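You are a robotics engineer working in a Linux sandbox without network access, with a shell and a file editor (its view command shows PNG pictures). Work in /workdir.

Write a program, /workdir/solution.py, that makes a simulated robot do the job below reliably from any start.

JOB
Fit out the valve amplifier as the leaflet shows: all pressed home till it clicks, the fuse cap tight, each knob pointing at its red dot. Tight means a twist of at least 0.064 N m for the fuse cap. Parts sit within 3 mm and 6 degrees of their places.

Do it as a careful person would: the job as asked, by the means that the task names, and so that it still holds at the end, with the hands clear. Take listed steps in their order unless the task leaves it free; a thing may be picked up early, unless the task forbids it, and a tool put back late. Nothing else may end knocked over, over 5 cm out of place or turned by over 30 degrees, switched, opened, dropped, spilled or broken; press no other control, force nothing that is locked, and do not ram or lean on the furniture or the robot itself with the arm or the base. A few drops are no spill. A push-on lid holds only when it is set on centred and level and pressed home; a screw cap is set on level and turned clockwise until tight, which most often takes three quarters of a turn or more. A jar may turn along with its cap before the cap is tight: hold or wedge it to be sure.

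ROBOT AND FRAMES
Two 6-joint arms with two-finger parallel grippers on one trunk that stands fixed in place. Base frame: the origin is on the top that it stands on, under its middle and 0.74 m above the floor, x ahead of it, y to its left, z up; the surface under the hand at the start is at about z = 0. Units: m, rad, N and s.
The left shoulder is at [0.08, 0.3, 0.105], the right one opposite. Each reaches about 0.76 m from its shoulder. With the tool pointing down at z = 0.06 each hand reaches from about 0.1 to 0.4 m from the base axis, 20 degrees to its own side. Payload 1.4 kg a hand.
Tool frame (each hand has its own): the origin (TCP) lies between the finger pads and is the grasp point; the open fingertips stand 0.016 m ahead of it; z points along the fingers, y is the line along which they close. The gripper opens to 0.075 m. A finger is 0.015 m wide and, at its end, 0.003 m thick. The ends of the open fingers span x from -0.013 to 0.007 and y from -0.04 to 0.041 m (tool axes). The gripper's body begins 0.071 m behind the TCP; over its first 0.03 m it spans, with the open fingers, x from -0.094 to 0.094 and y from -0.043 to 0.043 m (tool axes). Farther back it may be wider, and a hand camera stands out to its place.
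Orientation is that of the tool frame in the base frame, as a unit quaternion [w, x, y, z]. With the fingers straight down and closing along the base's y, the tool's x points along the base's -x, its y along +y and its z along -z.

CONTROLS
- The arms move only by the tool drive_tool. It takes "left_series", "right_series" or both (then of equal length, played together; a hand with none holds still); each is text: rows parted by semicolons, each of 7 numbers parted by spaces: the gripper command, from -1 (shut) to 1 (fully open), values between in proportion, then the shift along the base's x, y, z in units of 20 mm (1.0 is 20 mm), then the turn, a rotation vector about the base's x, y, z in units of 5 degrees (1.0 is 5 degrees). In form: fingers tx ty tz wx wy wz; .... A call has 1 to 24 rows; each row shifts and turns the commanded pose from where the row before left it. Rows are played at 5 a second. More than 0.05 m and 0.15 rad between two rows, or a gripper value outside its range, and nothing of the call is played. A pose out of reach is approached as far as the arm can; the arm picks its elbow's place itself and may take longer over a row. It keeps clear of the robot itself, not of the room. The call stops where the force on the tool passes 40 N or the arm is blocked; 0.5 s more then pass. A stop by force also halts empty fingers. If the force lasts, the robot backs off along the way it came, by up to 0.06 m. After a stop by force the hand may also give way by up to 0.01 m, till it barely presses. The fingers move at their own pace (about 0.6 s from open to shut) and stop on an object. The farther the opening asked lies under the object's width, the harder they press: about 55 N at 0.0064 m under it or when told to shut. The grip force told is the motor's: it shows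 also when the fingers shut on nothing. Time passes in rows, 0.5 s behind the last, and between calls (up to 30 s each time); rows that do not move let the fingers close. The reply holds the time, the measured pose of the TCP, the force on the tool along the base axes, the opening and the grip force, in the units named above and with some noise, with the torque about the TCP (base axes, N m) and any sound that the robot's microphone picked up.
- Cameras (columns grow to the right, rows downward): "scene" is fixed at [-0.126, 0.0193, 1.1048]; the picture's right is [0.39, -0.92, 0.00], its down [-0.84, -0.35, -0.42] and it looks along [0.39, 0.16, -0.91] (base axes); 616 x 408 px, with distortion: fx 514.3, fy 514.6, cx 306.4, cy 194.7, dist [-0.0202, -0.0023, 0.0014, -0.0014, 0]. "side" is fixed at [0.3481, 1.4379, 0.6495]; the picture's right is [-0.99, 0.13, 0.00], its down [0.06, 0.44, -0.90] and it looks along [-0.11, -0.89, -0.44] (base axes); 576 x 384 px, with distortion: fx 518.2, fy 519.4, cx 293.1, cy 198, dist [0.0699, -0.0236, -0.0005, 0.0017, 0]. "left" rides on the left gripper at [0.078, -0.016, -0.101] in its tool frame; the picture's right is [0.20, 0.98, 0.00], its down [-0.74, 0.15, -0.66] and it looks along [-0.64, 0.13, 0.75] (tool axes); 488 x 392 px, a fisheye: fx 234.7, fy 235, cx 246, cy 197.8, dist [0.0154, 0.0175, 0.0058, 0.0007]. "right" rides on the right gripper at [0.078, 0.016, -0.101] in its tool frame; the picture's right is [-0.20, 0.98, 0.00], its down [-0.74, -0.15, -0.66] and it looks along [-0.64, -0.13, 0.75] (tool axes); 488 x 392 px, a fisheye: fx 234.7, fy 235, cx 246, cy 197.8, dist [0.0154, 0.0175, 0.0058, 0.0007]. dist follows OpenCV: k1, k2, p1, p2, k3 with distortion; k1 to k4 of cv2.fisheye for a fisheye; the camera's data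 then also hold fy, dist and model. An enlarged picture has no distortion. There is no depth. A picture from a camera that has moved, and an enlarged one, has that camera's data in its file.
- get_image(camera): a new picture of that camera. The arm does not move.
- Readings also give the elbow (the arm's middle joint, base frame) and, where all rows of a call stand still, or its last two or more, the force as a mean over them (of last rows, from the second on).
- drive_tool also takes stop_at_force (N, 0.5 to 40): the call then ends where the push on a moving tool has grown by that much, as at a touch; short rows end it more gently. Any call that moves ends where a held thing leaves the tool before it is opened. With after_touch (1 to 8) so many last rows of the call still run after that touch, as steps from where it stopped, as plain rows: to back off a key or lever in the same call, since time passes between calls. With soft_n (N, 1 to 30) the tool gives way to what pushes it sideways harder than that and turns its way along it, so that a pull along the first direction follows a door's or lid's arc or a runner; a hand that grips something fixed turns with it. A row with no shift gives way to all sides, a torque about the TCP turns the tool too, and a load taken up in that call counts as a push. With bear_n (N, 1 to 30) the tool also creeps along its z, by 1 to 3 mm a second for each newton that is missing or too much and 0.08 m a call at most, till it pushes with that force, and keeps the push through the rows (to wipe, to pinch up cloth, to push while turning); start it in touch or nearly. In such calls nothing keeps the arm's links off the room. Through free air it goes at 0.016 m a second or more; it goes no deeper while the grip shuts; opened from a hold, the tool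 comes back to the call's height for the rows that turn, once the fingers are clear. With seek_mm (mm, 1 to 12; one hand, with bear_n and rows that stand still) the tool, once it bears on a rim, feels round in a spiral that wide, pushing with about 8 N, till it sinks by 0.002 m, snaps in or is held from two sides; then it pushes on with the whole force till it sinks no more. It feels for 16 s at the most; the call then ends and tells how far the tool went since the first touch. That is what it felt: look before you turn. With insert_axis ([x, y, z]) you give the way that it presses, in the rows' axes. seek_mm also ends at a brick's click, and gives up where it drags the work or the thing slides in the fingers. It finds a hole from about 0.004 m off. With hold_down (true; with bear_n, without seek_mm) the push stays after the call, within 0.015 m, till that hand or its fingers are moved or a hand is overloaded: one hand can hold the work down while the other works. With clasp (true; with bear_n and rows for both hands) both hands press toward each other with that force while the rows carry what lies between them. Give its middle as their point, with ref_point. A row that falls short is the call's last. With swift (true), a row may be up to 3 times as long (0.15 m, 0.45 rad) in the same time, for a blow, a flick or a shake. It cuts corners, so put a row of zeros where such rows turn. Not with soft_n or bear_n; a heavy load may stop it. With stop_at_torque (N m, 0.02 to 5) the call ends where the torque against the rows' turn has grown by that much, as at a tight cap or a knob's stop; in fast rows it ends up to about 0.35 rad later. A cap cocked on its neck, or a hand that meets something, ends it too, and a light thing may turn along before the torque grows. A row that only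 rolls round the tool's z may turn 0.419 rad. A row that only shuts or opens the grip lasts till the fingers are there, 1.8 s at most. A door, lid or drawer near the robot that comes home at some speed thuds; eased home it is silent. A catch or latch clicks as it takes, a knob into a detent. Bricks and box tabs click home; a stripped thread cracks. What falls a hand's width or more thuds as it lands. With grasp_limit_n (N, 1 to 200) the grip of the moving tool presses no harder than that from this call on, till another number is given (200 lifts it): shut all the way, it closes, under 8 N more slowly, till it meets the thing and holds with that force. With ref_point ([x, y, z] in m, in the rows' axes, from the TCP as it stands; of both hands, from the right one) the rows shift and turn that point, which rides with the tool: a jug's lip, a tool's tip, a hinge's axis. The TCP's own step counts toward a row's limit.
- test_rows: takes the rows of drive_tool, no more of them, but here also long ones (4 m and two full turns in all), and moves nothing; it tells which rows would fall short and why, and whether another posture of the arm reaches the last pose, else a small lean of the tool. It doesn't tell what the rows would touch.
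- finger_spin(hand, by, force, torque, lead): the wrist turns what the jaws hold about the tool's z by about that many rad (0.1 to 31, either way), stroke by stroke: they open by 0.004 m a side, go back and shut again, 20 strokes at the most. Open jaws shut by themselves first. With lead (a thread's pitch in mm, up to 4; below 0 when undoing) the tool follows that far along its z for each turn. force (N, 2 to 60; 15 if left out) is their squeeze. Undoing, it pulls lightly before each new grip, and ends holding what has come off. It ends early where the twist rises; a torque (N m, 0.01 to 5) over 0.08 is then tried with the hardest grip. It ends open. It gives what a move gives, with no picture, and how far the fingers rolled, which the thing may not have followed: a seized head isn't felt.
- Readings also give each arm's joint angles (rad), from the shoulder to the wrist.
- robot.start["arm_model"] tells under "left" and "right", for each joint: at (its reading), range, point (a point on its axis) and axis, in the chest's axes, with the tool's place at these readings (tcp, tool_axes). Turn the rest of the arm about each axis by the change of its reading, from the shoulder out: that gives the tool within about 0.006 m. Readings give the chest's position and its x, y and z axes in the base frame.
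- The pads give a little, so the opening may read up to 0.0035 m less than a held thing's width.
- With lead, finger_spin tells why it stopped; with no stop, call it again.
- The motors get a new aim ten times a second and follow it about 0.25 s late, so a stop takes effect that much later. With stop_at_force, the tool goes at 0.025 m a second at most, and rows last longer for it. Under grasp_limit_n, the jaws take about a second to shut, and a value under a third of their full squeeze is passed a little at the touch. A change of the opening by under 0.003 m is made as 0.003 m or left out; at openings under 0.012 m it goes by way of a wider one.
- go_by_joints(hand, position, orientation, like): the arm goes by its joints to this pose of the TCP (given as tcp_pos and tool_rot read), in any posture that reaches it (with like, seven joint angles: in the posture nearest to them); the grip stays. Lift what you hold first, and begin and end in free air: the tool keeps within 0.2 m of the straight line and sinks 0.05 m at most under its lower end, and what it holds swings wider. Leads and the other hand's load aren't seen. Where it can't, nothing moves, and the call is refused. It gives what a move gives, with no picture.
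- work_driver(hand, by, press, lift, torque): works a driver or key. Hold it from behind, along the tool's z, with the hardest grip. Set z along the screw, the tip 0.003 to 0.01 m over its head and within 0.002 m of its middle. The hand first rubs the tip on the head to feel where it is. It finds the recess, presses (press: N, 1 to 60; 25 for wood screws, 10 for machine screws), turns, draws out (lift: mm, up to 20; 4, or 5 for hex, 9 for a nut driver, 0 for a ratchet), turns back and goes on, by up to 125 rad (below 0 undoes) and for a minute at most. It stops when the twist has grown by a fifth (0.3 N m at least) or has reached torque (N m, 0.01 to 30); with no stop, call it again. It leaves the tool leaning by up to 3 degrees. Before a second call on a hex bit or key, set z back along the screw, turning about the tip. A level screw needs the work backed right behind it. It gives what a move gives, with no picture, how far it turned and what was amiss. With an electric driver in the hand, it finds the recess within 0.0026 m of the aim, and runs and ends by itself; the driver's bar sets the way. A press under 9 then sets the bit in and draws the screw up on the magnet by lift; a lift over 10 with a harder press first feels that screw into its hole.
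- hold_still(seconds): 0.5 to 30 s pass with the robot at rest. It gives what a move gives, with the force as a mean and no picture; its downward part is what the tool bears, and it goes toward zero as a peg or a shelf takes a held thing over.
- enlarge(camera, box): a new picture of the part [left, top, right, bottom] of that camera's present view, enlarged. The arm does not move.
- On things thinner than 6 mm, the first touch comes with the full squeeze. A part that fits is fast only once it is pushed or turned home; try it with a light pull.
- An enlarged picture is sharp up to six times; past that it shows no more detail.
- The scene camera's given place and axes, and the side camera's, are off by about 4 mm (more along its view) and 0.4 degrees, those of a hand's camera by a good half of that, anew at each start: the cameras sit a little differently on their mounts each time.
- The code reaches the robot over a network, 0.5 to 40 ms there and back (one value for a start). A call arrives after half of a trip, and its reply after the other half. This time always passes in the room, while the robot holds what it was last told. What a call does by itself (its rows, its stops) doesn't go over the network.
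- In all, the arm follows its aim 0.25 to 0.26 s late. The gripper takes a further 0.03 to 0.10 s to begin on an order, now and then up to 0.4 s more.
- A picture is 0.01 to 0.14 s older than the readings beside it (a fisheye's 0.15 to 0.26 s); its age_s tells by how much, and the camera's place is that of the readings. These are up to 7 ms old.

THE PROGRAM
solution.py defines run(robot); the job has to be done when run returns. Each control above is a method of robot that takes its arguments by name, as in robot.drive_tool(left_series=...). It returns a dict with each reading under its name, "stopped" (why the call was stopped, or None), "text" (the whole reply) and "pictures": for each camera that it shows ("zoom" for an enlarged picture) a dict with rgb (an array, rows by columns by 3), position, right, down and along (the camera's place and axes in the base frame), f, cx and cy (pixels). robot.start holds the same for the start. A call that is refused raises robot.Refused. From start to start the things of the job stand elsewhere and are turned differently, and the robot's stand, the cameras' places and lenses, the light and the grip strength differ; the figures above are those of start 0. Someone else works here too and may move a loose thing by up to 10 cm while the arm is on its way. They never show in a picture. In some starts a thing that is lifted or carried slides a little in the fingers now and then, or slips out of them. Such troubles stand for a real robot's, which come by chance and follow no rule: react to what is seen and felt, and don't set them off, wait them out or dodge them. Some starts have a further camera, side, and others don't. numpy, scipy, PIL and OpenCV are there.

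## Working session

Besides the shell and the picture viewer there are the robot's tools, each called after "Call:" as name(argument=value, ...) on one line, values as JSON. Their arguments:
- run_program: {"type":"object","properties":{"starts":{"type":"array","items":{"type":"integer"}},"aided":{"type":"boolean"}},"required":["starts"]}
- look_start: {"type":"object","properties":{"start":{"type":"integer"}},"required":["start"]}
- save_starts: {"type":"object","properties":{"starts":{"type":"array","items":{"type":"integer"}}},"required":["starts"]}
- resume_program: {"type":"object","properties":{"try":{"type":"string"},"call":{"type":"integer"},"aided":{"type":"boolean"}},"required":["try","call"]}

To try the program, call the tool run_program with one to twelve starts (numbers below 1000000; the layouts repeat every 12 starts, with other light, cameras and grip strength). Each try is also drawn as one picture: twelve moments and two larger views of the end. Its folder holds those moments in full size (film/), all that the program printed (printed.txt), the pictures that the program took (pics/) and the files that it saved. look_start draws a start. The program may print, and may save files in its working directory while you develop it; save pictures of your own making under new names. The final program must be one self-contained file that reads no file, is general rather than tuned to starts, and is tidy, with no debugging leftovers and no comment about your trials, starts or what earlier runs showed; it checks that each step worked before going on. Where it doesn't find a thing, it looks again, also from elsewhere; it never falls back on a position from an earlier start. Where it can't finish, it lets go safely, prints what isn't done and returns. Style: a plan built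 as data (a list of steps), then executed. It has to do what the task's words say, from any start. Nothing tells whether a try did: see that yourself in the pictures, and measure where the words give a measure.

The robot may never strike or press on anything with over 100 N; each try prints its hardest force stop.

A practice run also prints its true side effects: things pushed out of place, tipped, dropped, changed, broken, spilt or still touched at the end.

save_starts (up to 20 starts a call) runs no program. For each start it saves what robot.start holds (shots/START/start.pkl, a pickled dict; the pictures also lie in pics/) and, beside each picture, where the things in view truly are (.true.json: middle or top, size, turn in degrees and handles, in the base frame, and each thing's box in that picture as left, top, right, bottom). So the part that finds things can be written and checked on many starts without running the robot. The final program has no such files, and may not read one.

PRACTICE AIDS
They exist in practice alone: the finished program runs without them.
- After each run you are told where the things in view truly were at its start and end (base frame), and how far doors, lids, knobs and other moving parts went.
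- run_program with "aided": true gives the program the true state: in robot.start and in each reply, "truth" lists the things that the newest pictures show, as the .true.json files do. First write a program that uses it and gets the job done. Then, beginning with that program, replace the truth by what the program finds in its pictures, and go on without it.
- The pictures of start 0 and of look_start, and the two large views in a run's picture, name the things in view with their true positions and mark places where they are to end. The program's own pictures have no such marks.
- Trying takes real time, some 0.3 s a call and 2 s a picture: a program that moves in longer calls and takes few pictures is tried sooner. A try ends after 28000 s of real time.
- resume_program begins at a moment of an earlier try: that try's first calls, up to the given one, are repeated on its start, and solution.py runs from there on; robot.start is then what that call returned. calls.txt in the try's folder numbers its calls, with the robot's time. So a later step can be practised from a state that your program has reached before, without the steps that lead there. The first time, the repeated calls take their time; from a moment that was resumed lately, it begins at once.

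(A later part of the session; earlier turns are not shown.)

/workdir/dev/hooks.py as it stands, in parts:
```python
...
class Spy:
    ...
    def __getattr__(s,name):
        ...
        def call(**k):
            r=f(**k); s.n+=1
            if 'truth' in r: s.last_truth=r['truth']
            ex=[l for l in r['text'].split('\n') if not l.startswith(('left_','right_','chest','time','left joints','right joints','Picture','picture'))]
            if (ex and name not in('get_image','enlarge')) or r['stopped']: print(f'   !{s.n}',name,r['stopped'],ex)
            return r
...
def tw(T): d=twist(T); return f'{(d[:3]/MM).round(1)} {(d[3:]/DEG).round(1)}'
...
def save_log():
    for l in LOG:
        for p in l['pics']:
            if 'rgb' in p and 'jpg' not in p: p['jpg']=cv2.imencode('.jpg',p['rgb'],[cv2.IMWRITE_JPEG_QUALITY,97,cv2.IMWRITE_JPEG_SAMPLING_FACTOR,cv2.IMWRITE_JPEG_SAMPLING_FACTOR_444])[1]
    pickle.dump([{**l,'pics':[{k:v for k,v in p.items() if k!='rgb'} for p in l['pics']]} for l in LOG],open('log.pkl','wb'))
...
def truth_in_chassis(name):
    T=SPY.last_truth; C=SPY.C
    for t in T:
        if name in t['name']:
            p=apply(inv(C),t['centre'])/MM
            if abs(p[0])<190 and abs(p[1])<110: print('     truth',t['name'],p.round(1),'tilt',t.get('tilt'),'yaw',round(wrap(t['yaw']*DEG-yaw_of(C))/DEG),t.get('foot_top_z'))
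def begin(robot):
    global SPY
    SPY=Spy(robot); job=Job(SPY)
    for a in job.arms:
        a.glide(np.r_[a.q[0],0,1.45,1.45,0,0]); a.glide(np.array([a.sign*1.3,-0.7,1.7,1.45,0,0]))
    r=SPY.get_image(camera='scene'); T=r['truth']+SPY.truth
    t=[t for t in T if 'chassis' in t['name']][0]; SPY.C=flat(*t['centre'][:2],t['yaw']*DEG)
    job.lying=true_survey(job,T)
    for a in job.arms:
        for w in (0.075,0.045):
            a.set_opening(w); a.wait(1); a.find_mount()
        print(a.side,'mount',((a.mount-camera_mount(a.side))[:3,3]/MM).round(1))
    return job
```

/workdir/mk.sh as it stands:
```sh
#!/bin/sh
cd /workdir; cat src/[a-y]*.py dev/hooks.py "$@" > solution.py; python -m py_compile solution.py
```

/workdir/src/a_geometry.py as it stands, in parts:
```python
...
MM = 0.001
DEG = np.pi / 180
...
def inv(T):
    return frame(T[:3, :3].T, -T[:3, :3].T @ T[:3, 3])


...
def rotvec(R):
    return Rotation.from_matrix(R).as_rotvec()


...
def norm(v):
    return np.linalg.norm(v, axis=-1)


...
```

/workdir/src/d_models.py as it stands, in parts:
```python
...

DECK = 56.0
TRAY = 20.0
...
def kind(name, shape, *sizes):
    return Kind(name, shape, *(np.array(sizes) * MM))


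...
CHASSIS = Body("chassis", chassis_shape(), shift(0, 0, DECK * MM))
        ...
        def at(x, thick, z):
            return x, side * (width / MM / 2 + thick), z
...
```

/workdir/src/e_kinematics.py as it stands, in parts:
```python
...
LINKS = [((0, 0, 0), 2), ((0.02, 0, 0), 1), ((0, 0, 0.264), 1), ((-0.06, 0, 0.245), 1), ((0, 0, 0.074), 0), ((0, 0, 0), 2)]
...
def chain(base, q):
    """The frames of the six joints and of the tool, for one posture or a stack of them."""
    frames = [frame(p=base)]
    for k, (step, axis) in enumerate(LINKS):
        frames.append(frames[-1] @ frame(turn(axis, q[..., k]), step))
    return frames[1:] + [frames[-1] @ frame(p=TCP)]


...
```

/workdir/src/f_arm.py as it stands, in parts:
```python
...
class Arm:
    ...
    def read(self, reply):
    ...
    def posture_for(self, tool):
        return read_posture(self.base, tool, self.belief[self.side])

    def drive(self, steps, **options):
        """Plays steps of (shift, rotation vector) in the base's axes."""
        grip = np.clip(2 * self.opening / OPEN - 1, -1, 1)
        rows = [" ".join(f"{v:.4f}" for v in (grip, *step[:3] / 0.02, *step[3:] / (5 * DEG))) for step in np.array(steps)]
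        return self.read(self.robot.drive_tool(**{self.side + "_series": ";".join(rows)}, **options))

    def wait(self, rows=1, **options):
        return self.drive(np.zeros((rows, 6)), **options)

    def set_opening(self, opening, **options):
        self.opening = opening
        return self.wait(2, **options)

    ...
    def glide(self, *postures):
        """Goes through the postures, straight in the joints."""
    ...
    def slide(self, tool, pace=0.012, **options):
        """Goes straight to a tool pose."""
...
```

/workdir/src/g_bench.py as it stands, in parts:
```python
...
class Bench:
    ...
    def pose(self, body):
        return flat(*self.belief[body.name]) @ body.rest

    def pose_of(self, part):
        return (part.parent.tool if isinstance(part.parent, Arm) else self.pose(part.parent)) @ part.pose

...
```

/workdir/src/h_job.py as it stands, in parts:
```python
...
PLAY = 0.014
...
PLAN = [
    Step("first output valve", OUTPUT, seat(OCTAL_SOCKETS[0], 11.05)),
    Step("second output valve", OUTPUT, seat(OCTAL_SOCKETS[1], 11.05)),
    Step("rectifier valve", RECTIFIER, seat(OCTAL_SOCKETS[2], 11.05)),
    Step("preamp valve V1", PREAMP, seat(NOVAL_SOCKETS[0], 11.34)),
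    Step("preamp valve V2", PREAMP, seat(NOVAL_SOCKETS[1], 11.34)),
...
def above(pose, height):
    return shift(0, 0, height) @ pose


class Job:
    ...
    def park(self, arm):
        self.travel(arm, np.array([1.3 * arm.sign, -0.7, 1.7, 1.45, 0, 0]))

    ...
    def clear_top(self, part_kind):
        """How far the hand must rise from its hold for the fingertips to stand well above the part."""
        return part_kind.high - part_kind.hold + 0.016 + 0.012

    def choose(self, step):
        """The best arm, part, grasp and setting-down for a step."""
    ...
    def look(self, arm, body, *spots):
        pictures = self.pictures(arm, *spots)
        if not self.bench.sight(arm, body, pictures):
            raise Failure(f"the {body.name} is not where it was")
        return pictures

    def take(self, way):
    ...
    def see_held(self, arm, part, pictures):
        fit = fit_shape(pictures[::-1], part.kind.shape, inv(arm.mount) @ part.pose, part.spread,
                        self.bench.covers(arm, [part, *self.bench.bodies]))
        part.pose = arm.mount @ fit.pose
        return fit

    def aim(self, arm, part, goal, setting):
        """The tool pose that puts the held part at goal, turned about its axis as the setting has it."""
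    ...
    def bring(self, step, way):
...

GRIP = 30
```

```bash
cd /workdir && sed -i 's/^DECK = 56.0/DECK = 56.9/' src/d_models.py && python - <<'E'
s=open('src/h_job.py').read()
s=s.replace("np.array([1.3 * arm.sign, -0.7, 1.7, 1.45, 0, 0])","np.array([1.5 * arm.sign, -0.05, 1.25, 1.45, 0, 0])").replace("GRIP = 30","GRIP = 200")
open('src/h_job.py','w').write(s)
s=open('dev/hooks.py').read()
s=s.replace("np.array([a.sign*1.3,-0.7,1.7,1.45,0,0])","np.array([1.5*a.sign,-0.05,1.25,1.45,0,0])").replace("'Picture','picture')","'Picture','picture','stops so far')")
s=s.replace("if name in t['name']:\n            p=","if name in t['name'] and 'chassis' not in t['name']:\n            p=").replace("if abs(p[0])<190 and abs(p[1])<110:","if norm(p[:2]-SPY.at[:2,3]/MM)<25:")
s=s.replace("print(f'   !{s.n}',name,r['stopped'],ex)","print(f'   !{s.n}',name,[e[:170] for e in ex])")
open('dev/hooks.py','w').write(s)
E
cat > dev/x2.py <<'E'
K=np.array([80,80,80,10,10,10.])
def jac(arm,q,p):
    F=chain(arm.base,q); ax=[f[:3,a] for f,(_,a) in zip(F,LINKS)]
    return np.array([np.r_[np.cross(a,p-f[:3,3]),a] for a,f in zip(ax,F)]).T
def run(robot):
    global VERB
    VERB=False; D=[]
    try:
        job=begin(robot)
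        for step in (PLAN[1],PLAN[3],PLAN[9]):
            way=job.choose(step); SPY.at=step.seat
            arm,part=way.arm,way.part; s=arm.side
            print('==',step.label,arm.side,round(way.cost,2),'lean',np.degrees(np.arccos(-way.grasp[2,2])).round(),'call',SPY.n)
            for a in job.arms:
                if a is not arm and abs(a.q[0]-1.5*a.sign)>0.1: job.park(a)
            job.take(way); job.bring(step,way); print('   in hand',tw(way.grasp@part.pose))
            def rel():
                P=inv(job.bench.pose(CHASSIS)@step.seat)@job.bench.pose_of(part); return f"{(P[:3,3]/MM).round(1)} tilt {(P[:2,2]/DEG).round(1)}"
            def state(tag):
                pics=job.look(arm,CHASSIS,(part.kind,job.bench.pose_of(part))); job.see_held(arm,part,pics)
                print('    part vs seat',tag,rel()); truth_in_chassis(part.kind.name.split()[-2 if 'valve' in part.kind.name else -1])
            state('hover')
            cmd=arm.reading.copy()
            def go(f):
                nonlocal cmd
                h=(inv(job.bench.pose(CHASSIS)@step.seat)@job.bench.pose_of(part))[2,3]
                q=arm.posture_for(job.aim(arm,part,above(job.bench.pose(CHASSIS)@step.seat,h),way.setting))
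                q=q+jac(arm,q,chain(arm.base,q)[-1][:3,3])[:3].T@(0,0,-f)/K
                new=chain(arm.base,q)[-1]; d=np.r_[new[:3,3]-cmd[:3,3],rotvec(new[:3,:3]@cmd[:3,:3].T)]; cmd=new
                n=int(norm(d[:3])/0.005)+1
                r=arm.drive([d/n]*n+[np.zeros(6)]*2)
                W=np.r_[r.get(s+'_mean force',r[s+'_contact_force']),r[s+'_ft_torque']]; tau=jac(arm,arm.q,arm.reading[:3,3]).T@W
                D.append((step.label,q,arm.q,tau)); print(f'  f {f}: call {SPY.n} {rel()} W {W} cmd-read {((new[:3,3]-arm.reading[:3,3])/MM).round(0)} dq {(q-arm.q)/DEG} tau {-tau} ff {r[s+"_finger_force"]}')
                return r
            for f in (1,2,3,4,6,8,10,12,14,16,18,20,22,24,26,28):
                r=go(f)
                if 'snap' in r['text'] or r['stopped']: break
            state('pressed')
            for f in (f*0.6,f*0.3,0,0): go(f)
            state('eased')
            arm.set_opening(part.kind.width+PLAY); arm.wait(1)
            part.parent,part.pose=CHASSIS,step.seat
            arm.slide(above(arm.tool,job.clear_top(part.kind)))
            job.look(arm,CHASSIS,(part.kind,job.bench.pose_of(part))); truth_in_chassis(part.kind.name.split()[0])
    finally: save_log(); pickle.dump(D,open('D.pkl','wb'))
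E
./mk.sh dev/x2.py
```

```text
(no output)
```

Call:
run_program(starts=[2], aided=true)

```text
start 2: the program ran to its end; ended at 223 s after 262 calls; force stops 0; side effects: none; picture: runs/012_start2/film.png
truly, at the start (base frame, m): valve amplifier chassis middle [0.302, 0.084, 0.057], turned -99.0 degrees; ceramic fuse middle [0.241, -0.215, 0.024], turned -96.0 degrees; output valve middle [0.185, 0.385, 0.052], turned -90.0 degrees; output valve middle [0.305, 0.385, 0.052], turned -90.0 degrees; rectifier valve middle [0.245, 0.315, 0.056], turned -90.0 degrees; preamp valve middle [0.18, 0.315, 0.042], turned -90.0 degrees; valve shield middle [0.308, -0.164, 0.052], turned -96.0 degrees; preamp valve middle [0.31, 0.315, 0.042], turned -90.0 degrees; valve shield middle [0.297, -0.279, 0.052], turned -96.0 degrees; pointer knob middle [0.185, -0.151, 0.029], turned -96.0 degrees; pointer knob middle [0.179, -0.209, 0.029], turned -96.0 degrees; pointer knob middle [0.173, -0.267, 0.029], turned -96.0 degrees; fuse cap middle [0.235, -0.273, 0.033], turned -96.0 degrees; pilot lens middle [0.247, -0.158, 0.029], turned -96.0 degrees; valve block middle [0.245, 0.35, 0.01], turned -90.0 degrees; red band t-shirt middle [0.377, -0.473, 0.037], its own corners (two of the hem, then the upper outer ends) [[0.436, -0.447, 0.001], [0.386, -0.494, 0.001], [0.272, -0.461, 0.006], [0.351, -0.432, 0.001]], the middle of its top edge [0.365, -0.459, 0.076], 16% lying open
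truly, at the end (base frame, m): valve amplifier chassis middle [0.302, 0.084, 0.057], turned -99.0 degrees; ceramic fuse middle [0.241, -0.215, 0.024], turned -96.0 degrees; output valve middle [0.185, 0.385, 0.052], turned -90.0 degrees; output valve middle [0.349, 0.077, 0.1], turned -144.0 degrees; rectifier valve middle [0.245, 0.315, 0.056], turned -90.0 degrees; preamp valve middle [0.18, 0.315, 0.042], turned -90.0 degrees; valve shield middle [0.308, -0.164, 0.052], turned -96.0 degrees; preamp valve middle [0.288, 0.22, 0.09], turned -84.0 degrees; valve shield middle [0.297, -0.279, 0.052], turned -96.0 degrees; pointer knob middle [0.185, -0.151, 0.029], turned -96.0 degrees; pointer knob middle [0.179, -0.209, 0.029], turned -96.0 degrees; pointer knob middle [0.173, -0.267, 0.029], turned -96.0 degrees; fuse cap middle [0.235, -0.273, 0.033], turned -96.0 degrees; pilot lens middle [0.23, -0.041, 0.068], turned -114.0 degrees; amplifier parts board middle [0.241, -0.215, 0.01], turned -96.0 degrees; amplifier leaflet middle [0.554, -0.063, 0.133], turned -96.0 degrees
 -2.] dq [ 0.16  0.73 -0.3   0.31  0.03 -0.06] tau [-0.07  0.99  0.86 -0.   -0.01 -0.03] ff 56.9
  f 4: call 241 [ 1.1 -0.1  1. ] tilt [0.2 0.2] W [ 0.09  0.29  4.37  0.01 -0.01 -0.04] cmd-read [-1.  0. -7.] dq [ 0.2   1.13  0.24 -0.27 -0.07 -0.04] tau [ 0.02  1.26  1.1  -0.   -0.05 -0.04] ff 56.4
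  f 6: call 242 [ 0.8 -0.2  0.7] tilt [0.2 0.2] W [-0.32  0.56  6.36 -0.05  0.   -0.02] cmd-read [ -2.  -1. -10.] dq [ 0.18  1.49  0.63 -0.51 -0.23 -0.09] tau [-0.15  1.78  1.51 -0.09 -0.02 -0.04] ff 56.9
  f 8: call 243 [ 0.7 -0.2  0.4] tilt [0.1 0.3] W [-0.48 -0.07  7.61 -0.05  0.02 -0.02] cmd-read [ -3.  -1. -14.] dq [ 0.18  1.78  1.1  -0.88 -0.38 -0.1 ] tau [-0.09  2.11  1.6  -0.28 -0.04 -0.06] ff 57.0
  f 10: call 244 [0.8 0.  0. ] tilt [0.  0.2] W [-0.74  0.12  9.83 -0.06  0.01 -0.01] cmd-read [ -4.  -2. -17.] dq [ 0.12  2.2   1.37 -1.11 -0.65  0.13] tau [-0.2   2.74  2.11 -0.32 -0.04 -0.07] ff 57.2
  f 12: call 245 [ 0.9 -0.2 -0.3] tilt [-0.   0.3] W [-0.46  0.19 11.99 -0.01 -0.02  0.  ] cmd-read [ -5.  -3. -20.] dq [ 0.16  2.54  1.8  -1.47 -0.68  0.15] tau [-0.15  3.41  2.72 -0.27 -0.1  -0.04] ff 57.0
   !246 drive_tool ['heard: snap']
  f 14: call 246 [ 0.7 -0.2 -1.3] tilt [-0.   0.3] W [-1.16  1.03 13.09 -0.08 -0.04 -0.01] cmd-read [ -6.  -4. -23.] dq [ 0.15  2.89  2.04 -1.57 -0.84  0.11] tau [-0.46  3.69  3.03 -0.24  0.01 -0.08] ff 57.2
    part vs seat pressed [0.6 0.2 0.4] tilt [-0.2 -0.2]
     truth pilot lens [135.7 -51.4  68. ] tilt 1 yaw -15 [0.059, 0.076]
  f 8.4: call 250 [0.6 0.4 0.8] tilt [-0.2 -0.3] W [-1.05  0.45  7.51 -0.02 -0.08 -0.02] cmd-read [ -4.  -2. -15.] dq [-0.12  1.75  1.38 -1.14 -0.95  0.03] tau [-0.33  2.16  1.7  -0.17  0.01 -0.07] ff 57.3
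  f 4.2: call 251 [0.5 0.3 1.2] tilt [-0.1 -0.3] W [-0.64 -0.03  4.92 -0.04 -0.03  0.  ] cmd-read [-2. -1. -8.] dq [-0.14  1.02  0.56 -0.52 -0.65  0.14] tau [-0.16  1.37  1.01 -0.2  -0.02 -0.04] ff 57.3
  f 0: call 252 [0.8 0.6 1.8] tilt [ 0.1 -0.3] W [-0.13  0.61  0.44 -0.1  -0.06  0.01] cmd-read [-0.  1. -1.] dq [ 0.    0.29 -0.23  0.1  -0.24  0.08] tau [-0.14  0.08  0.18  0.05 -0.04  0.01] ff 57.1
  f 0: call 253 [0.8 0.7 1.7] tilt [ 0.1 -0.3] W [-0.3   1.25  1.1  -0.1   0.    0.1 ] cmd-read [-0.  1.  0.] dq [ 0.03  0.27 -0.35  0.22 -0.23  0.1 ] tau [-0.38  0.25  0.43  0.12  0.09  0.09] ff 57.4
    part vs seat eased [0.7 0.2 0.5] tilt [-0.1 -0.1]
     truth pilot lens [135.7 -51.4  68. ] tilt 1 yaw -15 [0.059, 0.076]
     truth pilot lens [134.7 -51.6  68. ] tilt 0 yaw -15 [0.059, 0.076]
```

```bash
cd /workdir && sed 's/  */ /g; s/\[ /[/g' $(ls -d runs/*_start2 | tail -1)/printed.txt | cut -c1-260
```

```text
left mount [1.3 2.6 -0.6]
right mount [-0.2 3.6 -3.9]
== second output valve left 0.99 lean 20.0 call 21
 in hand [0.4 -0.6 -0.3] [-0.5 -0.3 -0. ]
 part vs seat hover [0.3 0.5 12.7] tilt [-0.1 -0. ]
 truth output valve [-0.6 48.5 113. ] tilt 0 yaw -45 [0.07, 0.156]
 f 1: call 75 [-0.8 -1.4 10.2] tilt [0.1 0.3] W [-0.37 0.5 -0.83 -0.03 -0.03 0.02] cmd-read [-0. 0. -0.] dq [-0.05 0.29 -0.37 0.46 -0.08 -0.13] tau [-0.08 -0.24 -0.34 -0.13 0.02 0.01] ff 57.1
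 f 2: call 76 [-0.7 -0.4 9.1] tilt [-0.1 0.3] W [-0.12 -0.25 1.8 0.03 0. -0.01] cmd-read [-3. 1. -4.] dq [-0.19 0.41 0.32 0.4 -0.16 -0.15] tau [0.11 0.6 0.52 0.06 -0.01 -0.01] ff 56.9
 f 3: call 77 [-0.5 -0.8 8.2] tilt [-0.1 0.2] W [-0.07 -0.15 1.82 -0.03 0.02 0.03] cmd-read [-4. 2. -7.] dq [-0.1 0.82 0.35 0.73 -0.03 -0.08] tau [0.03 0.63 0.54 0.08 -0.04 0.05] ff 57.1
 f 4: call 78 [-0.5 -0.9 7.8] tilt [-0. 0.2] W [0.29 -0.08 3.84 0.01 0. 0. ] cmd-read [-5. 3. -10.] dq [-0.08 1.09 0.65 0.84 0.01 -0.19] tau [-0.04 1.32 1.17 0.2 0.06 -0.01] ff 57.3
 f 6: call 79 [-0.6 -0.9 7.2] tilt [-0. 0.3] W [-0.44 0.27 4.74 0.01 -0.02 -0.08] cmd-read [-8. 5. -15.] dq [-0.11 1.47 1.17 1.18 0.03 -0.33] tau [0.1 1.65 1.26 0.06 0.02 -0.09] ff 57.0
 f 8: call 80 [-0.2 -1.3 6.3] tilt [0.1 0.3] W [0. -0.21 7.45 0. 0.05 0.03] cmd-read [-11. 8. -20.] dq [0.03 1.93 1.57 1.61 0.29 -0.11] tau [0.03 2.53 2.15 0.27 0.01 0.03] ff 57.2
 f 10: call 81 [-0.2 -1.6 4.9] tilt [0.1 0.3] W [-0.03 0.39 8.5 0. -0.01 0.03] cmd-read [-14. 10. -24.] dq [0.05 2.49 1.79 2.17 0.39 -0.11] tau [-0.14 2.94 2.4 0.26 0.13 0. ] ff 57.2
 f 12: call 82 [-0. -1.8 4.4] tilt [-0.1 0.2] W [0.51 0.07 11.39 -0.01 -0.05 0.01] cmd-read [-17. 12. -30.] dq [0.01 3.23 2.09 2.69 0.31 -0.26] tau [-0.14 3.97 3.44 0.56 0.17 -0.02] ff 56.8
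 f 14: call 83 [0.2 -2.2 3.9] tilt [-0. 0.2] W [0.25 0.51 13.07 -0.03 -0.01 -0.01] cmd-read [-20. 15. -34.] dq [0.13 3.72 2.51 3.07 0.56 -0.07] tau [-0.19 4.53 3.78 0.49 0.18 -0.04] ff 56.7
 f 16: call 84 [-0.5 -2. 3.4] tilt [-0.2 0.1] W [-0.5 0.41 15.16 0. -0.06 -0.01] cmd-read [-24. 17. -39.] dq [-0.02 4.45 2.63 3.74 0.58 -0.12] tau [0. 5.27 4.29 0.47 0.15 -0.04] ff 56.9
 f 18: call 85 [-0.5 -2.2 2.9] tilt [-0. 0.4] W [-0.65 0.72 16.77 0.01 -0.02 0. ] cmd-read [-27. 19. -43.] dq [-0.04 4.59 3.53 3.67 0.62 -0.09] tau [-0.07 5.79 4.61 0.39 0.18 -0.04] ff 57.1
 f 20: call 86 [-1. -2.3 1.9] tilt [-0. 0.5] W [-0.57 0.7 19.95 -0.03 0.01 -0.02] cmd-read [-31. 21. -47.] dq [-0.13 5.04 3.9 4.1 0.64 -0.19] tau [-0.06 6.89 5.54 0.52 0.15 -0.05] ff 57.6
 !87 drive_tool ['heard: snap']
 f 22: call 87 [-1. -3. -1.8] tilt [0.1 0.8] W [0.77 -0.31 20.25 0.13 0.11 0.04] cmd-read [-34. 24. -48.] dq [-0.09 5.25 4.1 4.68 0.71 -0.14] tau [-0.12 6.8 5.84 0.73 0.23 -0.02] ff 57.2
 part vs seat pressed [0. -0.3 0.5] tilt [-0.4 -0.6]
 truth output valve [-0.4 47.5 101. ] tilt 1 yaw -45 [0.057, 0.144]
 f 13.2: call 91 [0.5 1.1 1.2] tilt [-0.3 -0.6] W [-0.27 0.13 12.11 0.06 0.03 -0.01] cmd-read [-20. 14. -33.] dq [-0.03 3.71 2.18 3.13 0.55 -0.12] tau [0.03 4.12 3.34 0.29 0.1 -0.04] ff 56.8
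 f 6.6: call 92 [0.7 1.6 1.7] tilt [-0.5 -0.7] W [0.81 -0.69 7.01 0.08 0.05 -0.01] cmd-read [-10. 7. -17.] dq [-0.07 2.13 0.72 2.14 0.22 -0. ] tau [0.03 2.33 2.19 0.42 0.07 -0.02] ff 56.9
 f 0: call 93 [0.6 2.1 2.4] tilt [-0.5 -0.6] W [-0.43 0.9 -1.8 0. -0.02 -0.01] cmd-read [-2. 1. -1.] dq [-0.13 0.4 -0.43 0.84 -0.06 0.09] tau [-0.16 -0.6 -0.73 -0.26 0.07 -0.04] ff 56.8
 f 0: call 94 [0.6 2.1 2.4] tilt [-0.3 -0.4] W [-0.77 0.38 -1.5 -0.04 -0.08 0.04] cmd-read [-2. 1. 0.] dq [-0.13 0.1 -0.21 0.65 -0.08 -0. ] tau [0.02 -0.43 -0.55 -0.17 -0.01 0.04] ff 56.7
 part vs seat eased [0. -0.2 0.5] tilt [-0.1 0. ]
 truth output valve [-0.4 47.5 100. ] tilt 0 yaw -45 [0.058, 0.143]
 truth output valve [-0.4 47.5 100. ] tilt 0 yaw -45 [0.058, 0.143]
== preamp valve V1 left 1.81 lean 10.0 call 103
 in hand [0. -0.5 1.4] [0.1 0.2 -0. ]
 part vs seat hover [0.5 -0.3 8.8] tilt [-0.1 -0.1]
 truth preamp valve [-131. -35.9 98. ] tilt 0 yaw 15 [0.07, 0.127]
 f 1: call 158 [0.4 -0.3 8.7] tilt [-0.1 -0.1] W [-0.02 -0.59 0.34 0.02 0.02 0. ] cmd-read [-0. 1. -1.] dq [0.05 0.3 0.02 0.05 -0.05 0.12] tau [0.14 0.05 0.1 0.01 -0.08 0.02] ff 56.5
 f 2: call 159 [0.3 -0. 8. ] tilt [0. -0.1] W [0.03 -0.22 0.81 0.02 -0.03 0.01] cmd-read [-1. 1. -2.] dq [0.1 0.35 0.17 0.11 0.06 0.15] tau [0.04 0.2 0.25 0.04 -0. 0.02] ff 57.9
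 f 3: call 160 [0.2 0.1 7. ] tilt [-0.1 0. ] W [0.39 -0.33 2.04 0.03 -0.01 -0.04] cmd-read [-2. 1. -3.] dq [-0.03 0.42 0.35 0.09 -0.12 0.03] tau [0.09 0.46 0.63 0.1 -0.01 -0.03] ff 59.6
 f 4: call 161 [0.7 -0.2 6.2] tilt [0. 0.1] W [-0.08 0.02 2.83 0.02 -0.01 0.02] cmd-read [-2. 2. -5.] dq [0.16 0.59 0.56 -0.05 0.01 0.21] tau [-0.02 0.63 0.67 -0.04 0.02 0.01] ff 55.4
 f 6: call 162 [0.7 -0.1 5.7] tilt [0. 0.1] W [-0.23 0.08 4.76 0.03 0.01 0.02] cmd-read [-4. 2. -8.] dq [0.15 0.89 1. -0.2 -0.01 0.19] tau [-0.02 1.04 1.08 -0.11 0.02 0. ] ff 56.2
 f 8: call 163 [0.8 -0.2 5.3] tilt [0. -0.1] W [0.29 0.02 7. 0.02 0.01 0. ] cmd-read [-5. 3. -10.] dq [0.21 1.34 1.25 -0.21 0.03 0.22] tau [-0.03 1.54 1.77 0. 0.03 -0.01] ff 56.2
 f 10: call 164 [0.6 -0.3 4.7] tilt [0. -0.1] W [-0.45 0.16 8.77 -0.1 -0.01 0.01] cmd-read [-6. 3. -13.] dq [0.16 1.67 1.55 -0.24 0.01 0.16] tau [-0.01 1.99 2.05 -0.14 -0.1 0. ] ff 57.8
 f 12: call 165 [0.7 -0.4 3.7] tilt [-0. 0.2] W [0.13 0.19 10.36 -0.02 -0.01 0. ] cmd-read [-8. 4. -15.] dq [0.15 1.79 1.98 -0.41 -0.1 0.03] tau [-0.05 2.32 2.55 -0.05 0.01 -0.02] ff 56.3
 f 14: call 166 [0.7 -0.4 3. ] tilt [0. -0.1] W [0.1 0.05 12.33 -0.06 -0.04 0.03] cmd-read [-9. 4. -18.] dq [0.19 2.33 2.2 -0.38 -0.02 0.16] tau [-0.05 2.8 3.09 -0.01 -0.04 0.02] ff 56.6
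 !167 drive_tool ['heard: snap']
 f 16: call 167 [0.6 -0.5 -0.5] tilt [-0.1 -0.1] W [0.02 0.12 12.44 0. 0.01 0.02] cmd-read [-11. 4. -18.] dq [0.12 2.66 1.89 0.23 -0.16 -0.04] tau [-0.05 2.75 3.02 -0.1 0. -0. ] ff 59.7
 part vs seat pressed [-0.1 0.1 0.2] tilt [0.1 -0.1]
 truth preamp valve [-132.1 -35.1 90. ] tilt 0 yaw 15 [0.061, 0.118]
 f 9.6: call 171 [0.2 0.3 0.3] tilt [0.1 -0.1] W [0.46 -0.35 9.46 -0.16 -0.03 0.03] cmd-read [-7. 3. -13.] dq [0.14 1.57 1.66 -0.33 0.08 0.15] tau [0.01 2.19 2.54 0.15 -0.18 0.06] ff 57.5
 f 4.8: call 172 [-0.1 0.4 0.5] tilt [0.1 -0.1] W [0.16 0.07 5.44 0.11 -0.01 0.04] cmd-read [-4. 1. -7.] dq [0.08 0.78 0.89 -0.18 0.13 0.13] tau [-0.07 1.18 1.34 -0.03 0.12 0.01] ff 56.5
 f 0: call 173 [0.5 0.5 0.7] tilt [0.2 -0.2] W [-0.17 0.45 -1.11 0.02 0.01 0.02] cmd-read [-0. 1. -0.] dq [0.25 0.07 -0.01 0.12 0.24 0.21] tau [-0.11 -0.27 -0.37 -0.08 0.08 -0. ] ff 55.9
 f 0: call 174 [0.5 0.6 0.7] tilt [0.3 -0.3] W [0.24 0.33 -0.65 -0.09 -0.01 0.02] cmd-read [-0. 1. -0.] dq [0.33 0.12 -0.1 0.21 0.4 0.4 ] tau [-0.11 -0.1 -0.09 0.07 -0.01 0.02] ff 59.0
 part vs seat eased [-0.1 0.1 0.2] tilt [0.3 -0.2]
 truth preamp valve [-132.1 -35.1 90. ] tilt 0 yaw 15 [0.061, 0.118]
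 truth preamp valve [-132.1 -35.1 90. ] tilt 0 yaw 15 [0.061, 0.118]
== pilot lens right 7.03 lean 0.0 call 183
 in hand [0.5 0.5 0.3] [1. -0.6 -0.4]
 part vs seat hover [0.6 0.6 11.5] tilt [-0.1 0.1]
 truth pilot lens [135.7 -51.4 79. ] tilt 1 yaw -15 [0.07, 0.088]
 f 1: call 238 [1.6 -0.2 8.6] tilt [-0.3 0.2] W [0.34 0.49 0.33 -0.02 -0.01 -0.02] cmd-read [0. 1. 1.] dq [0.1 0.05 -0.35 0.15 -0.01 0.01] tau [0.03 0.09 0.23 0.12 -0.03 -0. ] ff 56.9
 f 2: call 239 [1.1 -0.4 4.3] tilt [-0.1 0.2] W [0.66 1.1 0.42 -0.01 0.01 -0.03] cmd-read [-0. 1. 1.] dq [0.09 0.36 -0.61 0.61 0. -0.1 ] tau [0.03 0.14 0.44 0.29 -0.01 0.01] ff 57.4
 f 3: call 240 [1.1 -0.4 1.3] tilt [0.1 0.3] W [-0.14 0.35 3.41 0. -0.02 -0.02] cmd-read [-1. 0. -2.] dq [0.16 0.73 -0.3 0.31 0.03 -0.06] tau [-0.07 0.99 0.86 -0. -0.01 -0.03] ff 56.9
 f 4: call 241 [1.1 -0.1 1. ] tilt [0.2 0.2] W [0.09 0.29 4.37 0.01 -0.01 -0.04] cmd-read [-1. 0. -7.] dq [0.2 1.13 0.24 -0.27 -0.07 -0.04] tau [0.02 1.26 1.1 -0. -0.05 -0.04] ff 56.4
 f 6: call 242 [0.8 -0.2 0.7] tilt [0.2 0.2] W [-0.32 0.56 6.36 -0.05 0. -0.02] cmd-read [-2. -1. -10.] dq [0.18 1.49 0.63 -0.51 -0.23 -0.09] tau [-0.15 1.78 1.51 -0.09 -0.02 -0.04] ff 56.9
 f 8: call 243 [0.7 -0.2 0.4] tilt [0.1 0.3] W [-0.48 -0.07 7.61 -0.05 0.02 -0.02] cmd-read [-3. -1. -14.] dq [0.18 1.78 1.1 -0.88 -0.38 -0.1 ] tau [-0.09 2.11 1.6 -0.28 -0.04 -0.06] ff 57.0
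 f 10: call 244 [0.8 0. 0. ] tilt [0. 0.2] W [-0.74 0.12 9.83 -0.06 0.01 -0.01] cmd-read [-4. -2. -17.] dq [0.12 2.2 1.37 -1.11 -0.65 0.13] tau [-0.2 2.74 2.11 -0.32 -0.04 -0.07] ff 57.2
 f 12: call 245 [0.9 -0.2 -0.3] tilt [-0. 0.3] W [-0.46 0.19 11.99 -0.01 -0.02 0. ] cmd-read [-5. -3. -20.] dq [0.16 2.54 1.8 -1.47 -0.68 0.15] tau [-0.15 3.41 2.72 -0.27 -0.1 -0.04] ff 57.0
 !246 drive_tool ['heard: snap']
 f 14: call 246 [0.7 -0.2 -1.3] tilt [-0. 0.3] W [-1.16 1.03 13.09 -0.08 -0.04 -0.01] cmd-read [-6. -4. -23.] dq [0.15 2.89 2.04 -1.57 -0.84 0.11] tau [-0.46 3.69 3.03 -0.24 0.01 -0.08] ff 57.2
 part vs seat pressed [0.6 0.2 0.4] tilt [-0.2 -0.2]
 truth pilot lens [135.7 -51.4 68. ] tilt 1 yaw -15 [0.059, 0.076]
 f 8.4: call 250 [0.6 0.4 0.8] tilt [-0.2 -0.3] W [-1.05 0.45 7.51 -0.02 -0.08 -0.02] cmd-read [-4. -2. -15.] dq [-0.12 1.75 1.38 -1.14 -0.95 0.03] tau [-0.33 2.16 1.7 -0.17 0.01 -0.07] ff 57.3
 f 4.2: call 251 [0.5 0.3 1.2] tilt [-0.1 -0.3] W [-0.64 -0.03 4.92 -0.04 -0.03 0. ] cmd-read [-2. -1. -8.] dq [-0.14 1.02 0.56 -0.52 -0.65 0.14] tau [-0.16 1.37 1.01 -0.2 -0.02 -0.04] ff 57.3
 f 0: call 252 [0.8 0.6 1.8] tilt [0.1 -0.3] W [-0.13 0.61 0.44 -0.1 -0.06 0.01] cmd-read [-0. 1. -1.] dq [0. 0.29 -0.23 0.1 -0.24 0.08] tau [-0.14 0.08 0.18 0.05 -0.04 0.01] ff 57.1
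 f 0: call 253 [0.8 0.7 1.7] tilt [0.1 -0.3] W [-0.3 1.25 1.1 -0.1 0. 0.1 ] cmd-read [-0. 1. 0.] dq [0.03 0.27 -0.35 0.22 -0.23 0.1 ] tau [-0.38 0.25 0.43 0.12 0.09 0.09] ff 57.4
 part vs seat eased [0.7 0.2 0.5] tilt [-0.1 -0.1]
 truth pilot lens [135.7 -51.4 68. ] tilt 1 yaw -15 [0.059, 0.076]
 truth pilot lens [134.7 -51.6 68. ] tilt 0 yaw -15 [0.059, 0.076]
```

```bash
cd /workdir && cat > dev/x3.py <<'E'
def run(robot):
    global SPY
    SPY=Spy(robot); job=Job(SPY); D={}
    for a in job.arms:
        a.glide(np.r_[a.q[0],0,1.45,1.45,0,0]); a.glide(np.array([a.sign*1.5,0.1,1.45,1.3,0.1,0.3]))
        q0=a.q.copy(); cmd=a.reading; R=[]
        for d in list(np.r_[0.4:1.7:0.4,1.2:-1.7:-0.4,-1.2:1.7:0.4])+[-2,2,0,4,3,-4,-3]:
            new=chain(a.base,q0+d*DEG)[-1]; s=np.r_[new[:3,3]-cmd[:3,3],rotvec(new[:3,:3]@cmd[:3,:3].T)]; cmd=new
            n=int(norm(s[:3])/0.012)+1
            a.drive([s/n]*n); q1=a.q.copy(); a.wait(1); R.append(np.r_[d,(q1-q0)/DEG,(a.q-q1)/DEG])
        D[a.side]=np.array(R)
    pickle.dump(D,open('D.pkl','wb'))
E
./mk.sh dev/x3.py
```

```text
(no output)
```

Call:
run_program(starts=[2,9,31], aided=true)

```text
start 2: the program ran to its end; ended at 100 s after 112 calls; force stops 0; side effects: none; picture: runs/013_start2/film.png
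truly, at the start (base frame, m): valve amplifier chassis middle [0.302, 0.084, 0.057], turned -99.0 degrees; ceramic fuse middle [0.241, -0.215, 0.024], turned -96.0 degrees; output valve middle [0.185, 0.385, 0.052], turned -90.0 degrees; output valve middle [0.305, 0.385, 0.052], turned -90.0 degrees; rectifier valve middle [0.245, 0.315, 0.056], turned -90.0 degrees; preamp valve middle [0.18, 0.315, 0.042], turned -90.0 degrees; valve shield middle [0.308, -0.164, 0.052], turned -96.0 degrees; preamp valve middle [0.31, 0.315, 0.042], turned -90.0 degrees; valve shield middle [0.297, -0.279, 0.052], turned -96.0 degrees; pointer knob middle [0.185, -0.151, 0.029], turned -96.0 degrees; pointer knob middle [0.179, -0.209, 0.029], turned -96.0 degrees; pointer knob middle [0.173, -0.267, 0.029], turned -96.0 degrees; fuse cap middle [0.235, -0.273, 0.033], turned -96.0 degrees; pilot lens middle [0.247, -0.158, 0.029], turned -96.0 degrees; valve block middle [0.245, 0.35, 0.01], turned -90.0 degrees; red band t-shirt middle [0.377, -0.473, 0.037], its own corners (two of the hem, then the upper outer ends) [[0.436, -0.447, 0.001], [0.386, -0.494, 0.001], [0.272, -0.461, 0.006], [0.351, -0.432, 0.001]], the middle of its top edge [0.365, -0.459, 0.076], 16% lying open
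truly, at the end (base frame, m): valve amplifier chassis middle [0.302, 0.084, 0.057], turned -99.0 degrees; ceramic fuse middle [0.241, -0.215, 0.024], turned -96.0 degrees; output valve middle [0.185, 0.385, 0.052], turned -90.0 degrees; output valve middle [0.305, 0.385, 0.052], turned -90.0 degrees; rectifier valve middle [0.245, 0.315, 0.056], turned -90.0 degrees; preamp valve middle [0.18, 0.315, 0.042], turned -90.0 degrees; valve shield middle [0.308, -0.164, 0.052], turned -96.0 degrees; preamp valve middle [0.31, 0.315, 0.042], turned -90.0 degrees; valve shield middle [0.297, -0.279, 0.052], turned -96.0 degrees; pointer knob middle [0.185, -0.151, 0.029], turned -96.0 degrees; pointer knob middle [0.179, -0.209, 0.029], turned -96.0 degrees; pointer knob middle [0.173, -0.267, 0.029], turned -96.0 degrees; fuse cap middle [0.235, -0.273, 0.033], turned -96.0 degrees; pilot lens middle [0.247, -0.158, 0.029], turned -96.0 degrees; blue shorts middle [0.414, 0.647, 0.031], its own corners (two of the hem, then the upper outer ends) [[0.381, 0.594, 0.001], [0.481, 0.555, 0.001], [0.483, 0.731, 0.001], [0.352, 0.674, 0.002]], the middle of its top edge [0.329, 0.732, 0.001], 20% lying open; valve block middle [0.245, 0.35, 0.01], turned -90.0 degrees

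start 9: the program ran to its end; ended at 96 s after 112 calls; force stops 0; side effects: none; picture: runs/013_start9/film.png
truly, at the start (base frame, m): valve amplifier chassis middle [0.291, -0.221, 0.057], turned -74.0 degrees; ceramic fuse middle [0.267, -0.551, 0.024], turned -110.0 degrees; output valve middle [0.125, 0.148, 0.015], turned -43.0 degrees; output valve middle [0.305, 0.085, 0.052], turned -90.0 degrees; rectifier valve middle [0.245, 0.015, 0.056], turned -90.0 degrees; preamp valve middle [0.18, 0.015, 0.042], turned -90.0 degrees; valve shield middle [0.346, -0.518, 0.052], turned -110.0 degrees; preamp valve middle [0.31, 0.015, 0.042], turned -90.0 degrees; valve shield middle [0.306, -0.627, 0.052], turned -110.0 degrees; pointer knob middle [0.229, -0.476, 0.029], turned -110.0 degrees; pointer knob middle [0.209, -0.53, 0.029], turned -110.0 degrees; pointer knob middle [0.189, -0.585, 0.029], turned -110.0 degrees; fuse cap middle [0.248, -0.606, 0.033], turned -110.0 degrees; pilot lens middle [0.287, -0.497, 0.029], turned -110.0 degrees; blue shorts middle [0.414, 0.347, 0.031], its own corners (two of the hem, then the upper outer ends) [[0.381, 0.294, 0.001], [0.481, 0.255, 0.001], [0.483, 0.431, 0.001], [0.352, 0.374, 0.002]], the middle of its top edge [0.329, 0.432, 0.001], 20% lying open; amplifier leaflet middle [0.566, -0.413, 0.133], turned -95.0 degrees
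truly, at the end (base frame, m): valve amplifier chassis middle [0.291, -0.221, 0.057], turned -74.0 degrees; ceramic fuse middle [0.267, -0.551, 0.024], turned -110.0 degrees; output valve middle [0.125, 0.148, 0.015], turned -43.0 degrees; output valve middle [0.305, 0.085, 0.052], turned -90.0 degrees; rectifier valve middle [0.245, 0.015, 0.056], turned -90.0 degrees; preamp valve middle [0.18, 0.015, 0.042], turned -90.0 degrees; valve shield middle [0.346, -0.518, 0.052], turned -110.0 degrees; preamp valve middle [0.31, 0.015, 0.042], turned -90.0 degrees; valve shield middle [0.306, -0.627, 0.052], turned -110.0 degrees; pointer knob middle [0.229, -0.476, 0.029], turned -110.0 degrees; pointer knob middle [0.209, -0.53, 0.029], turned -110.0 degrees; pointer knob middle [0.189, -0.585, 0.029], turned -110.0 degrees; fuse cap middle [0.248, -0.606, 0.033], turned -110.0 degrees; pilot lens middle [0.287, -0.497, 0.029], turned -110.0 degrees; amplifier parts board middle [0.267, -0.551, 0.01], turned -110.0 degrees; red band t-shirt middle [0.377, -0.773, 0.037], its own corners (two of the hem, then the upper outer ends) [[0.436, -0.747, 0.001], [0.386, -0.794, 0.001], [0.272, -0.761, 0.006], [0.351, -0.732, 0.001]], the middle of its top edge [0.365, -0.759, 0.076], 16% lying open

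start 31: the program ran to its end; ended at 97 s after 112 calls; force stops 0; side effects: none; picture: runs/013_start31/film.png
truly, at the start (base frame, m): valve amplifier chassis middle [0.24, 0.085, 0.057], turned 79.0 degrees; ceramic fuse middle [0.283, -0.254, 0.024], turned -87.0 degrees; output valve middle [0.161, 0.449, 0.015], turned 72.0 degrees; output valve middle [0.305, 0.385, 0.052], turned -90.0 degrees; rectifier valve middle [0.245, 0.315, 0.056], turned -90.0 degrees; preamp valve middle [0.18, 0.315, 0.042], turned -90.0 degrees; valve shield middle [0.342, -0.193, 0.052], turned -87.0 degrees; preamp valve middle [0.31, 0.315, 0.042], turned -90.0 degrees; valve shield middle [0.347, -0.309, 0.052], turned -87.0 degrees; pointer knob middle [0.218, -0.2, 0.029], turned -87.0 degrees; pointer knob middle [0.221, -0.258, 0.029], turned -87.0 degrees; pointer knob middle [0.224, -0.315, 0.029], turned -87.0 degrees; fuse cap middle [0.286, -0.312, 0.033], turned -87.0 degrees; pilot lens middle [0.28, -0.197, 0.029], turned -87.0 degrees; amplifier parts board middle [0.283, -0.254, 0.01], turned -87.0 degrees; valve block middle [0.245, 0.35, 0.01], turned -90.0 degrees
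truly, at the end (base frame, m): valve amplifier chassis middle [0.24, 0.085, 0.057], turned 79.0 degrees; ceramic fuse middle [0.283, -0.254, 0.024], turned -87.0 degrees; output valve middle [0.161, 0.449, 0.015], turned 72.0 degrees; output valve middle [0.305, 0.385, 0.052], turned -90.0 degrees; rectifier valve middle [0.245, 0.315, 0.056], turned -90.0 degrees; preamp valve middle [0.18, 0.315, 0.042], turned -90.0 degrees; valve shield middle [0.342, -0.193, 0.052], turned -87.0 degrees; preamp valve middle [0.31, 0.315, 0.042], turned -90.0 degrees; valve shield middle [0.347, -0.309, 0.052], turned -87.0 degrees; pointer knob middle [0.218, -0.2, 0.029], turned -87.0 degrees; pointer knob middle [0.221, -0.258, 0.029], turned -87.0 degrees; pointer knob middle [0.224, -0.315, 0.029], turned -87.0 degrees; fuse cap middle [0.286, -0.312, 0.033], turned -87.0 degrees; pilot lens middle [0.28, -0.197, 0.029], turned -87.0 degrees; blue shorts middle [0.414, 0.647, 0.031], its own corners (two of the hem, then the upper outer ends) [[0.381, 0.594, 0.001], [0.481, 0.555, 0.001], [0.483, 0.731, 0.001], [0.352, 0.674, 0.002]], the middle of its top edge [0.329, 0.732, 0.001], 20% lying open; valve block middle [0.245, 0.35, 0.01], turned -90.0 degrees
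```

```bash
cd /workdir && python - <<'E'
import pickle,glob,numpy as np
np.set_printoptions(precision=2,suppress=True,linewidth=200)
for i,f in enumerate(sorted(glob.glob('runs/013_*/D.pkl'))):
    D=pickle.load(open(f,'rb'))
    for s,R in D.items():
        lag=R[:,:1]-R[:,1:7]
        print(f,s,'half band',(lag[17:20].mean(0)-lag[9:12].mean(0))/2,'big',(lag[[21,23]].mean(0)-lag[[20,25]].mean(0))/2,'creep',abs(R[:,7:]).max(0))
        if i==1 and s=='left': print(np.c_[R[:,0],lag,R[:,7:]])
E
```

```text
runs/013_start2/D.pkl left half band [0.05 0.13 0.15 0.   0.14 0.11] big [0.17 0.29 0.13 0.13 0.09 0.15] creep [0.24 0.25 0.22 0.3  0.37 0.39]
runs/013_start2/D.pkl right half band [ 0.1   0.23 -0.    0.1   0.1   0.11] big [0.14 0.12 0.21 0.04 0.16 0.07] creep [0.18 0.14 0.17 0.14 0.25 0.14]
runs/013_start31/D.pkl left half band [0.07 0.13 0.13 0.12 0.1  0.05] big [0.15 0.3  0.15 0.11 0.25 0.26] creep [0.15 0.16 0.25 0.23 0.19 0.2 ]
[[ 0.4   0.4  -0.21  0.16 -0.01  0.13  0.31  0.09 -0.16  0.17 -0.18  0.02 -0.08]
 [ 0.8   0.34  0.2  -0.34  0.38  0.22  0.43  0.1   0.12 -0.09  0.23  0.06  0.01]
 [ 1.2   0.27  0.05 -0.41  0.27  0.09 -0.05 -0.04  0.01 -0.03  0.02 -0.01 -0.04]
 [ 1.6   0.22 -0.04 -0.09  0.06  0.01  0.08 -0.02  0.02  0.   -0.02 -0.   -0.02]
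 [ 1.2   0.01 -0.37 -0.44  0.18 -0.19 -0.06  0.05  0.08 -0.08  0.09  0.08  0.05]
 [ 0.8  -0.08 -0.34 -0.47 -0.01 -0.22  0.1   0.    0.    0.    0.    0.    0.  ]
 [ 0.4  -0.16 -0.46 -0.43 -0.16 -0.27 -0.06  0.03 -0.04 -0.12  0.01  0.03  0.02]
 [-0.   -0.04 -0.17 -0.58  0.05 -0.26 -0.1  -0.15 -0.1  -0.04 -0.06 -0.17 -0.04]
 [-0.4  -0.   -0.01 -0.77  0.22 -0.12 -0.05  0.03  0.1  -0.1   0.11  0.09  0.09]
 [-0.8   0.16  0.   -0.79  0.17 -0.09 -0.09  0.11  0.01  0.01  0.    0.19  0.08]
 [-1.2   0.1  -0.24 -0.65 -0.03 -0.08  0.21  0.    0.    0.    0.    0.    0.  ]
 [-1.6   0.02 -0.28 -0.61 -0.05 -0.19 -0.06  0.02 -0.    0.    0.    0.01  0.02]
 [-1.2   0.16  0.11 -0.47  0.35 -0.1   0.12 -0.02  0.   -0.   -0.   -0.01 -0.02]
 [-0.8   0.39  0.46 -0.85  0.72  0.17  0.37 -0.01  0.15 -0.17  0.18 -0.02  0.  ]
 [-0.4   0.44  0.25 -0.42  0.48  0.06  0.22 -0.02  0.   -0.   -0.   -0.01 -0.02]
 [ 0.    0.36  0.26 -0.38  0.5   0.06  0.34 -0.01 -0.01  0.15  0.03 -0.01  0.07]
 [ 0.4   0.28  0.01 -0.2   0.15  0.28  0.33  0.14 -0.1   0.25 -0.12  0.04  0.2 ]
 [ 0.8   0.16 -0.01 -0.42  0.27 -0.14 -0.05 -0.   -0.02  0.03 -0.   -0.   -0.  ]
 [ 1.2   0.21  0.27 -0.43  0.24  0.07  0.07 -0.06 -0.08  0.08 -0.09 -0.08 -0.05]
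 [ 1.6   0.33  0.02 -0.38  0.27  0.29  0.31  0.03 -0.08  0.07 -0.06  0.1   0.02]
 [-2.    0.14 -0.19 -0.64  0.1  -0.05 -0.06  0.06  0.    0.05 -0.04  0.02  0.05]
 [ 2.    0.14  0.57 -0.62  0.45  0.1   0.13 -0.04  0.   -0.03  0.02 -0.01 -0.04]
 [ 0.    0.13 -0.29 -0.52 -0.12 -0.27  0.05  0.   -0.01  0.03 -0.02  0.    0.  ]
 [ 4.    0.48  0.13  0.06  0.18  0.33  0.63  0.1  -0.    0.25 -0.04  0.14  0.11]
 [ 3.    0.14 -0.58 -0.09 -0.2  -0.02 -0.03 -0.   -0.02  0.03 -0.   -0.   -0.  ]
 [-4.   -0.11 -0.33 -0.53  0.08 -0.54 -0.22  0.    0.01 -0.03  0.03  0.    0.  ]
 [-3.    0.12  0.09 -0.06  0.42  0.13  0.05 -0.04  0.   -0.   -0.   -0.02 -0.03]]
runs/013_start31/D.pkl right half band [0.2  0.25 0.12 0.2  0.16 0.22] big [0.1  0.25 0.04 0.2  0.09 0.03] creep [0.14 0.16 0.21 0.19 0.19 0.15]
runs/013_start9/D.pkl left half band [ 0.08  0.01  0.2  -0.04  0.16  0.06] big [ 0.17  0.12  0.3  -0.03  0.34  0.22] creep [0.2  0.17 0.22 0.23 0.18 0.18]
runs/013_start9/D.pkl right half band [0.2  0.31 0.05 0.14 0.25 0.23] big [ 0.07  0.16  0.16  0.11  0.01 -0.01] creep [0.15 0.16 0.2  0.2  0.3  0.33]
```

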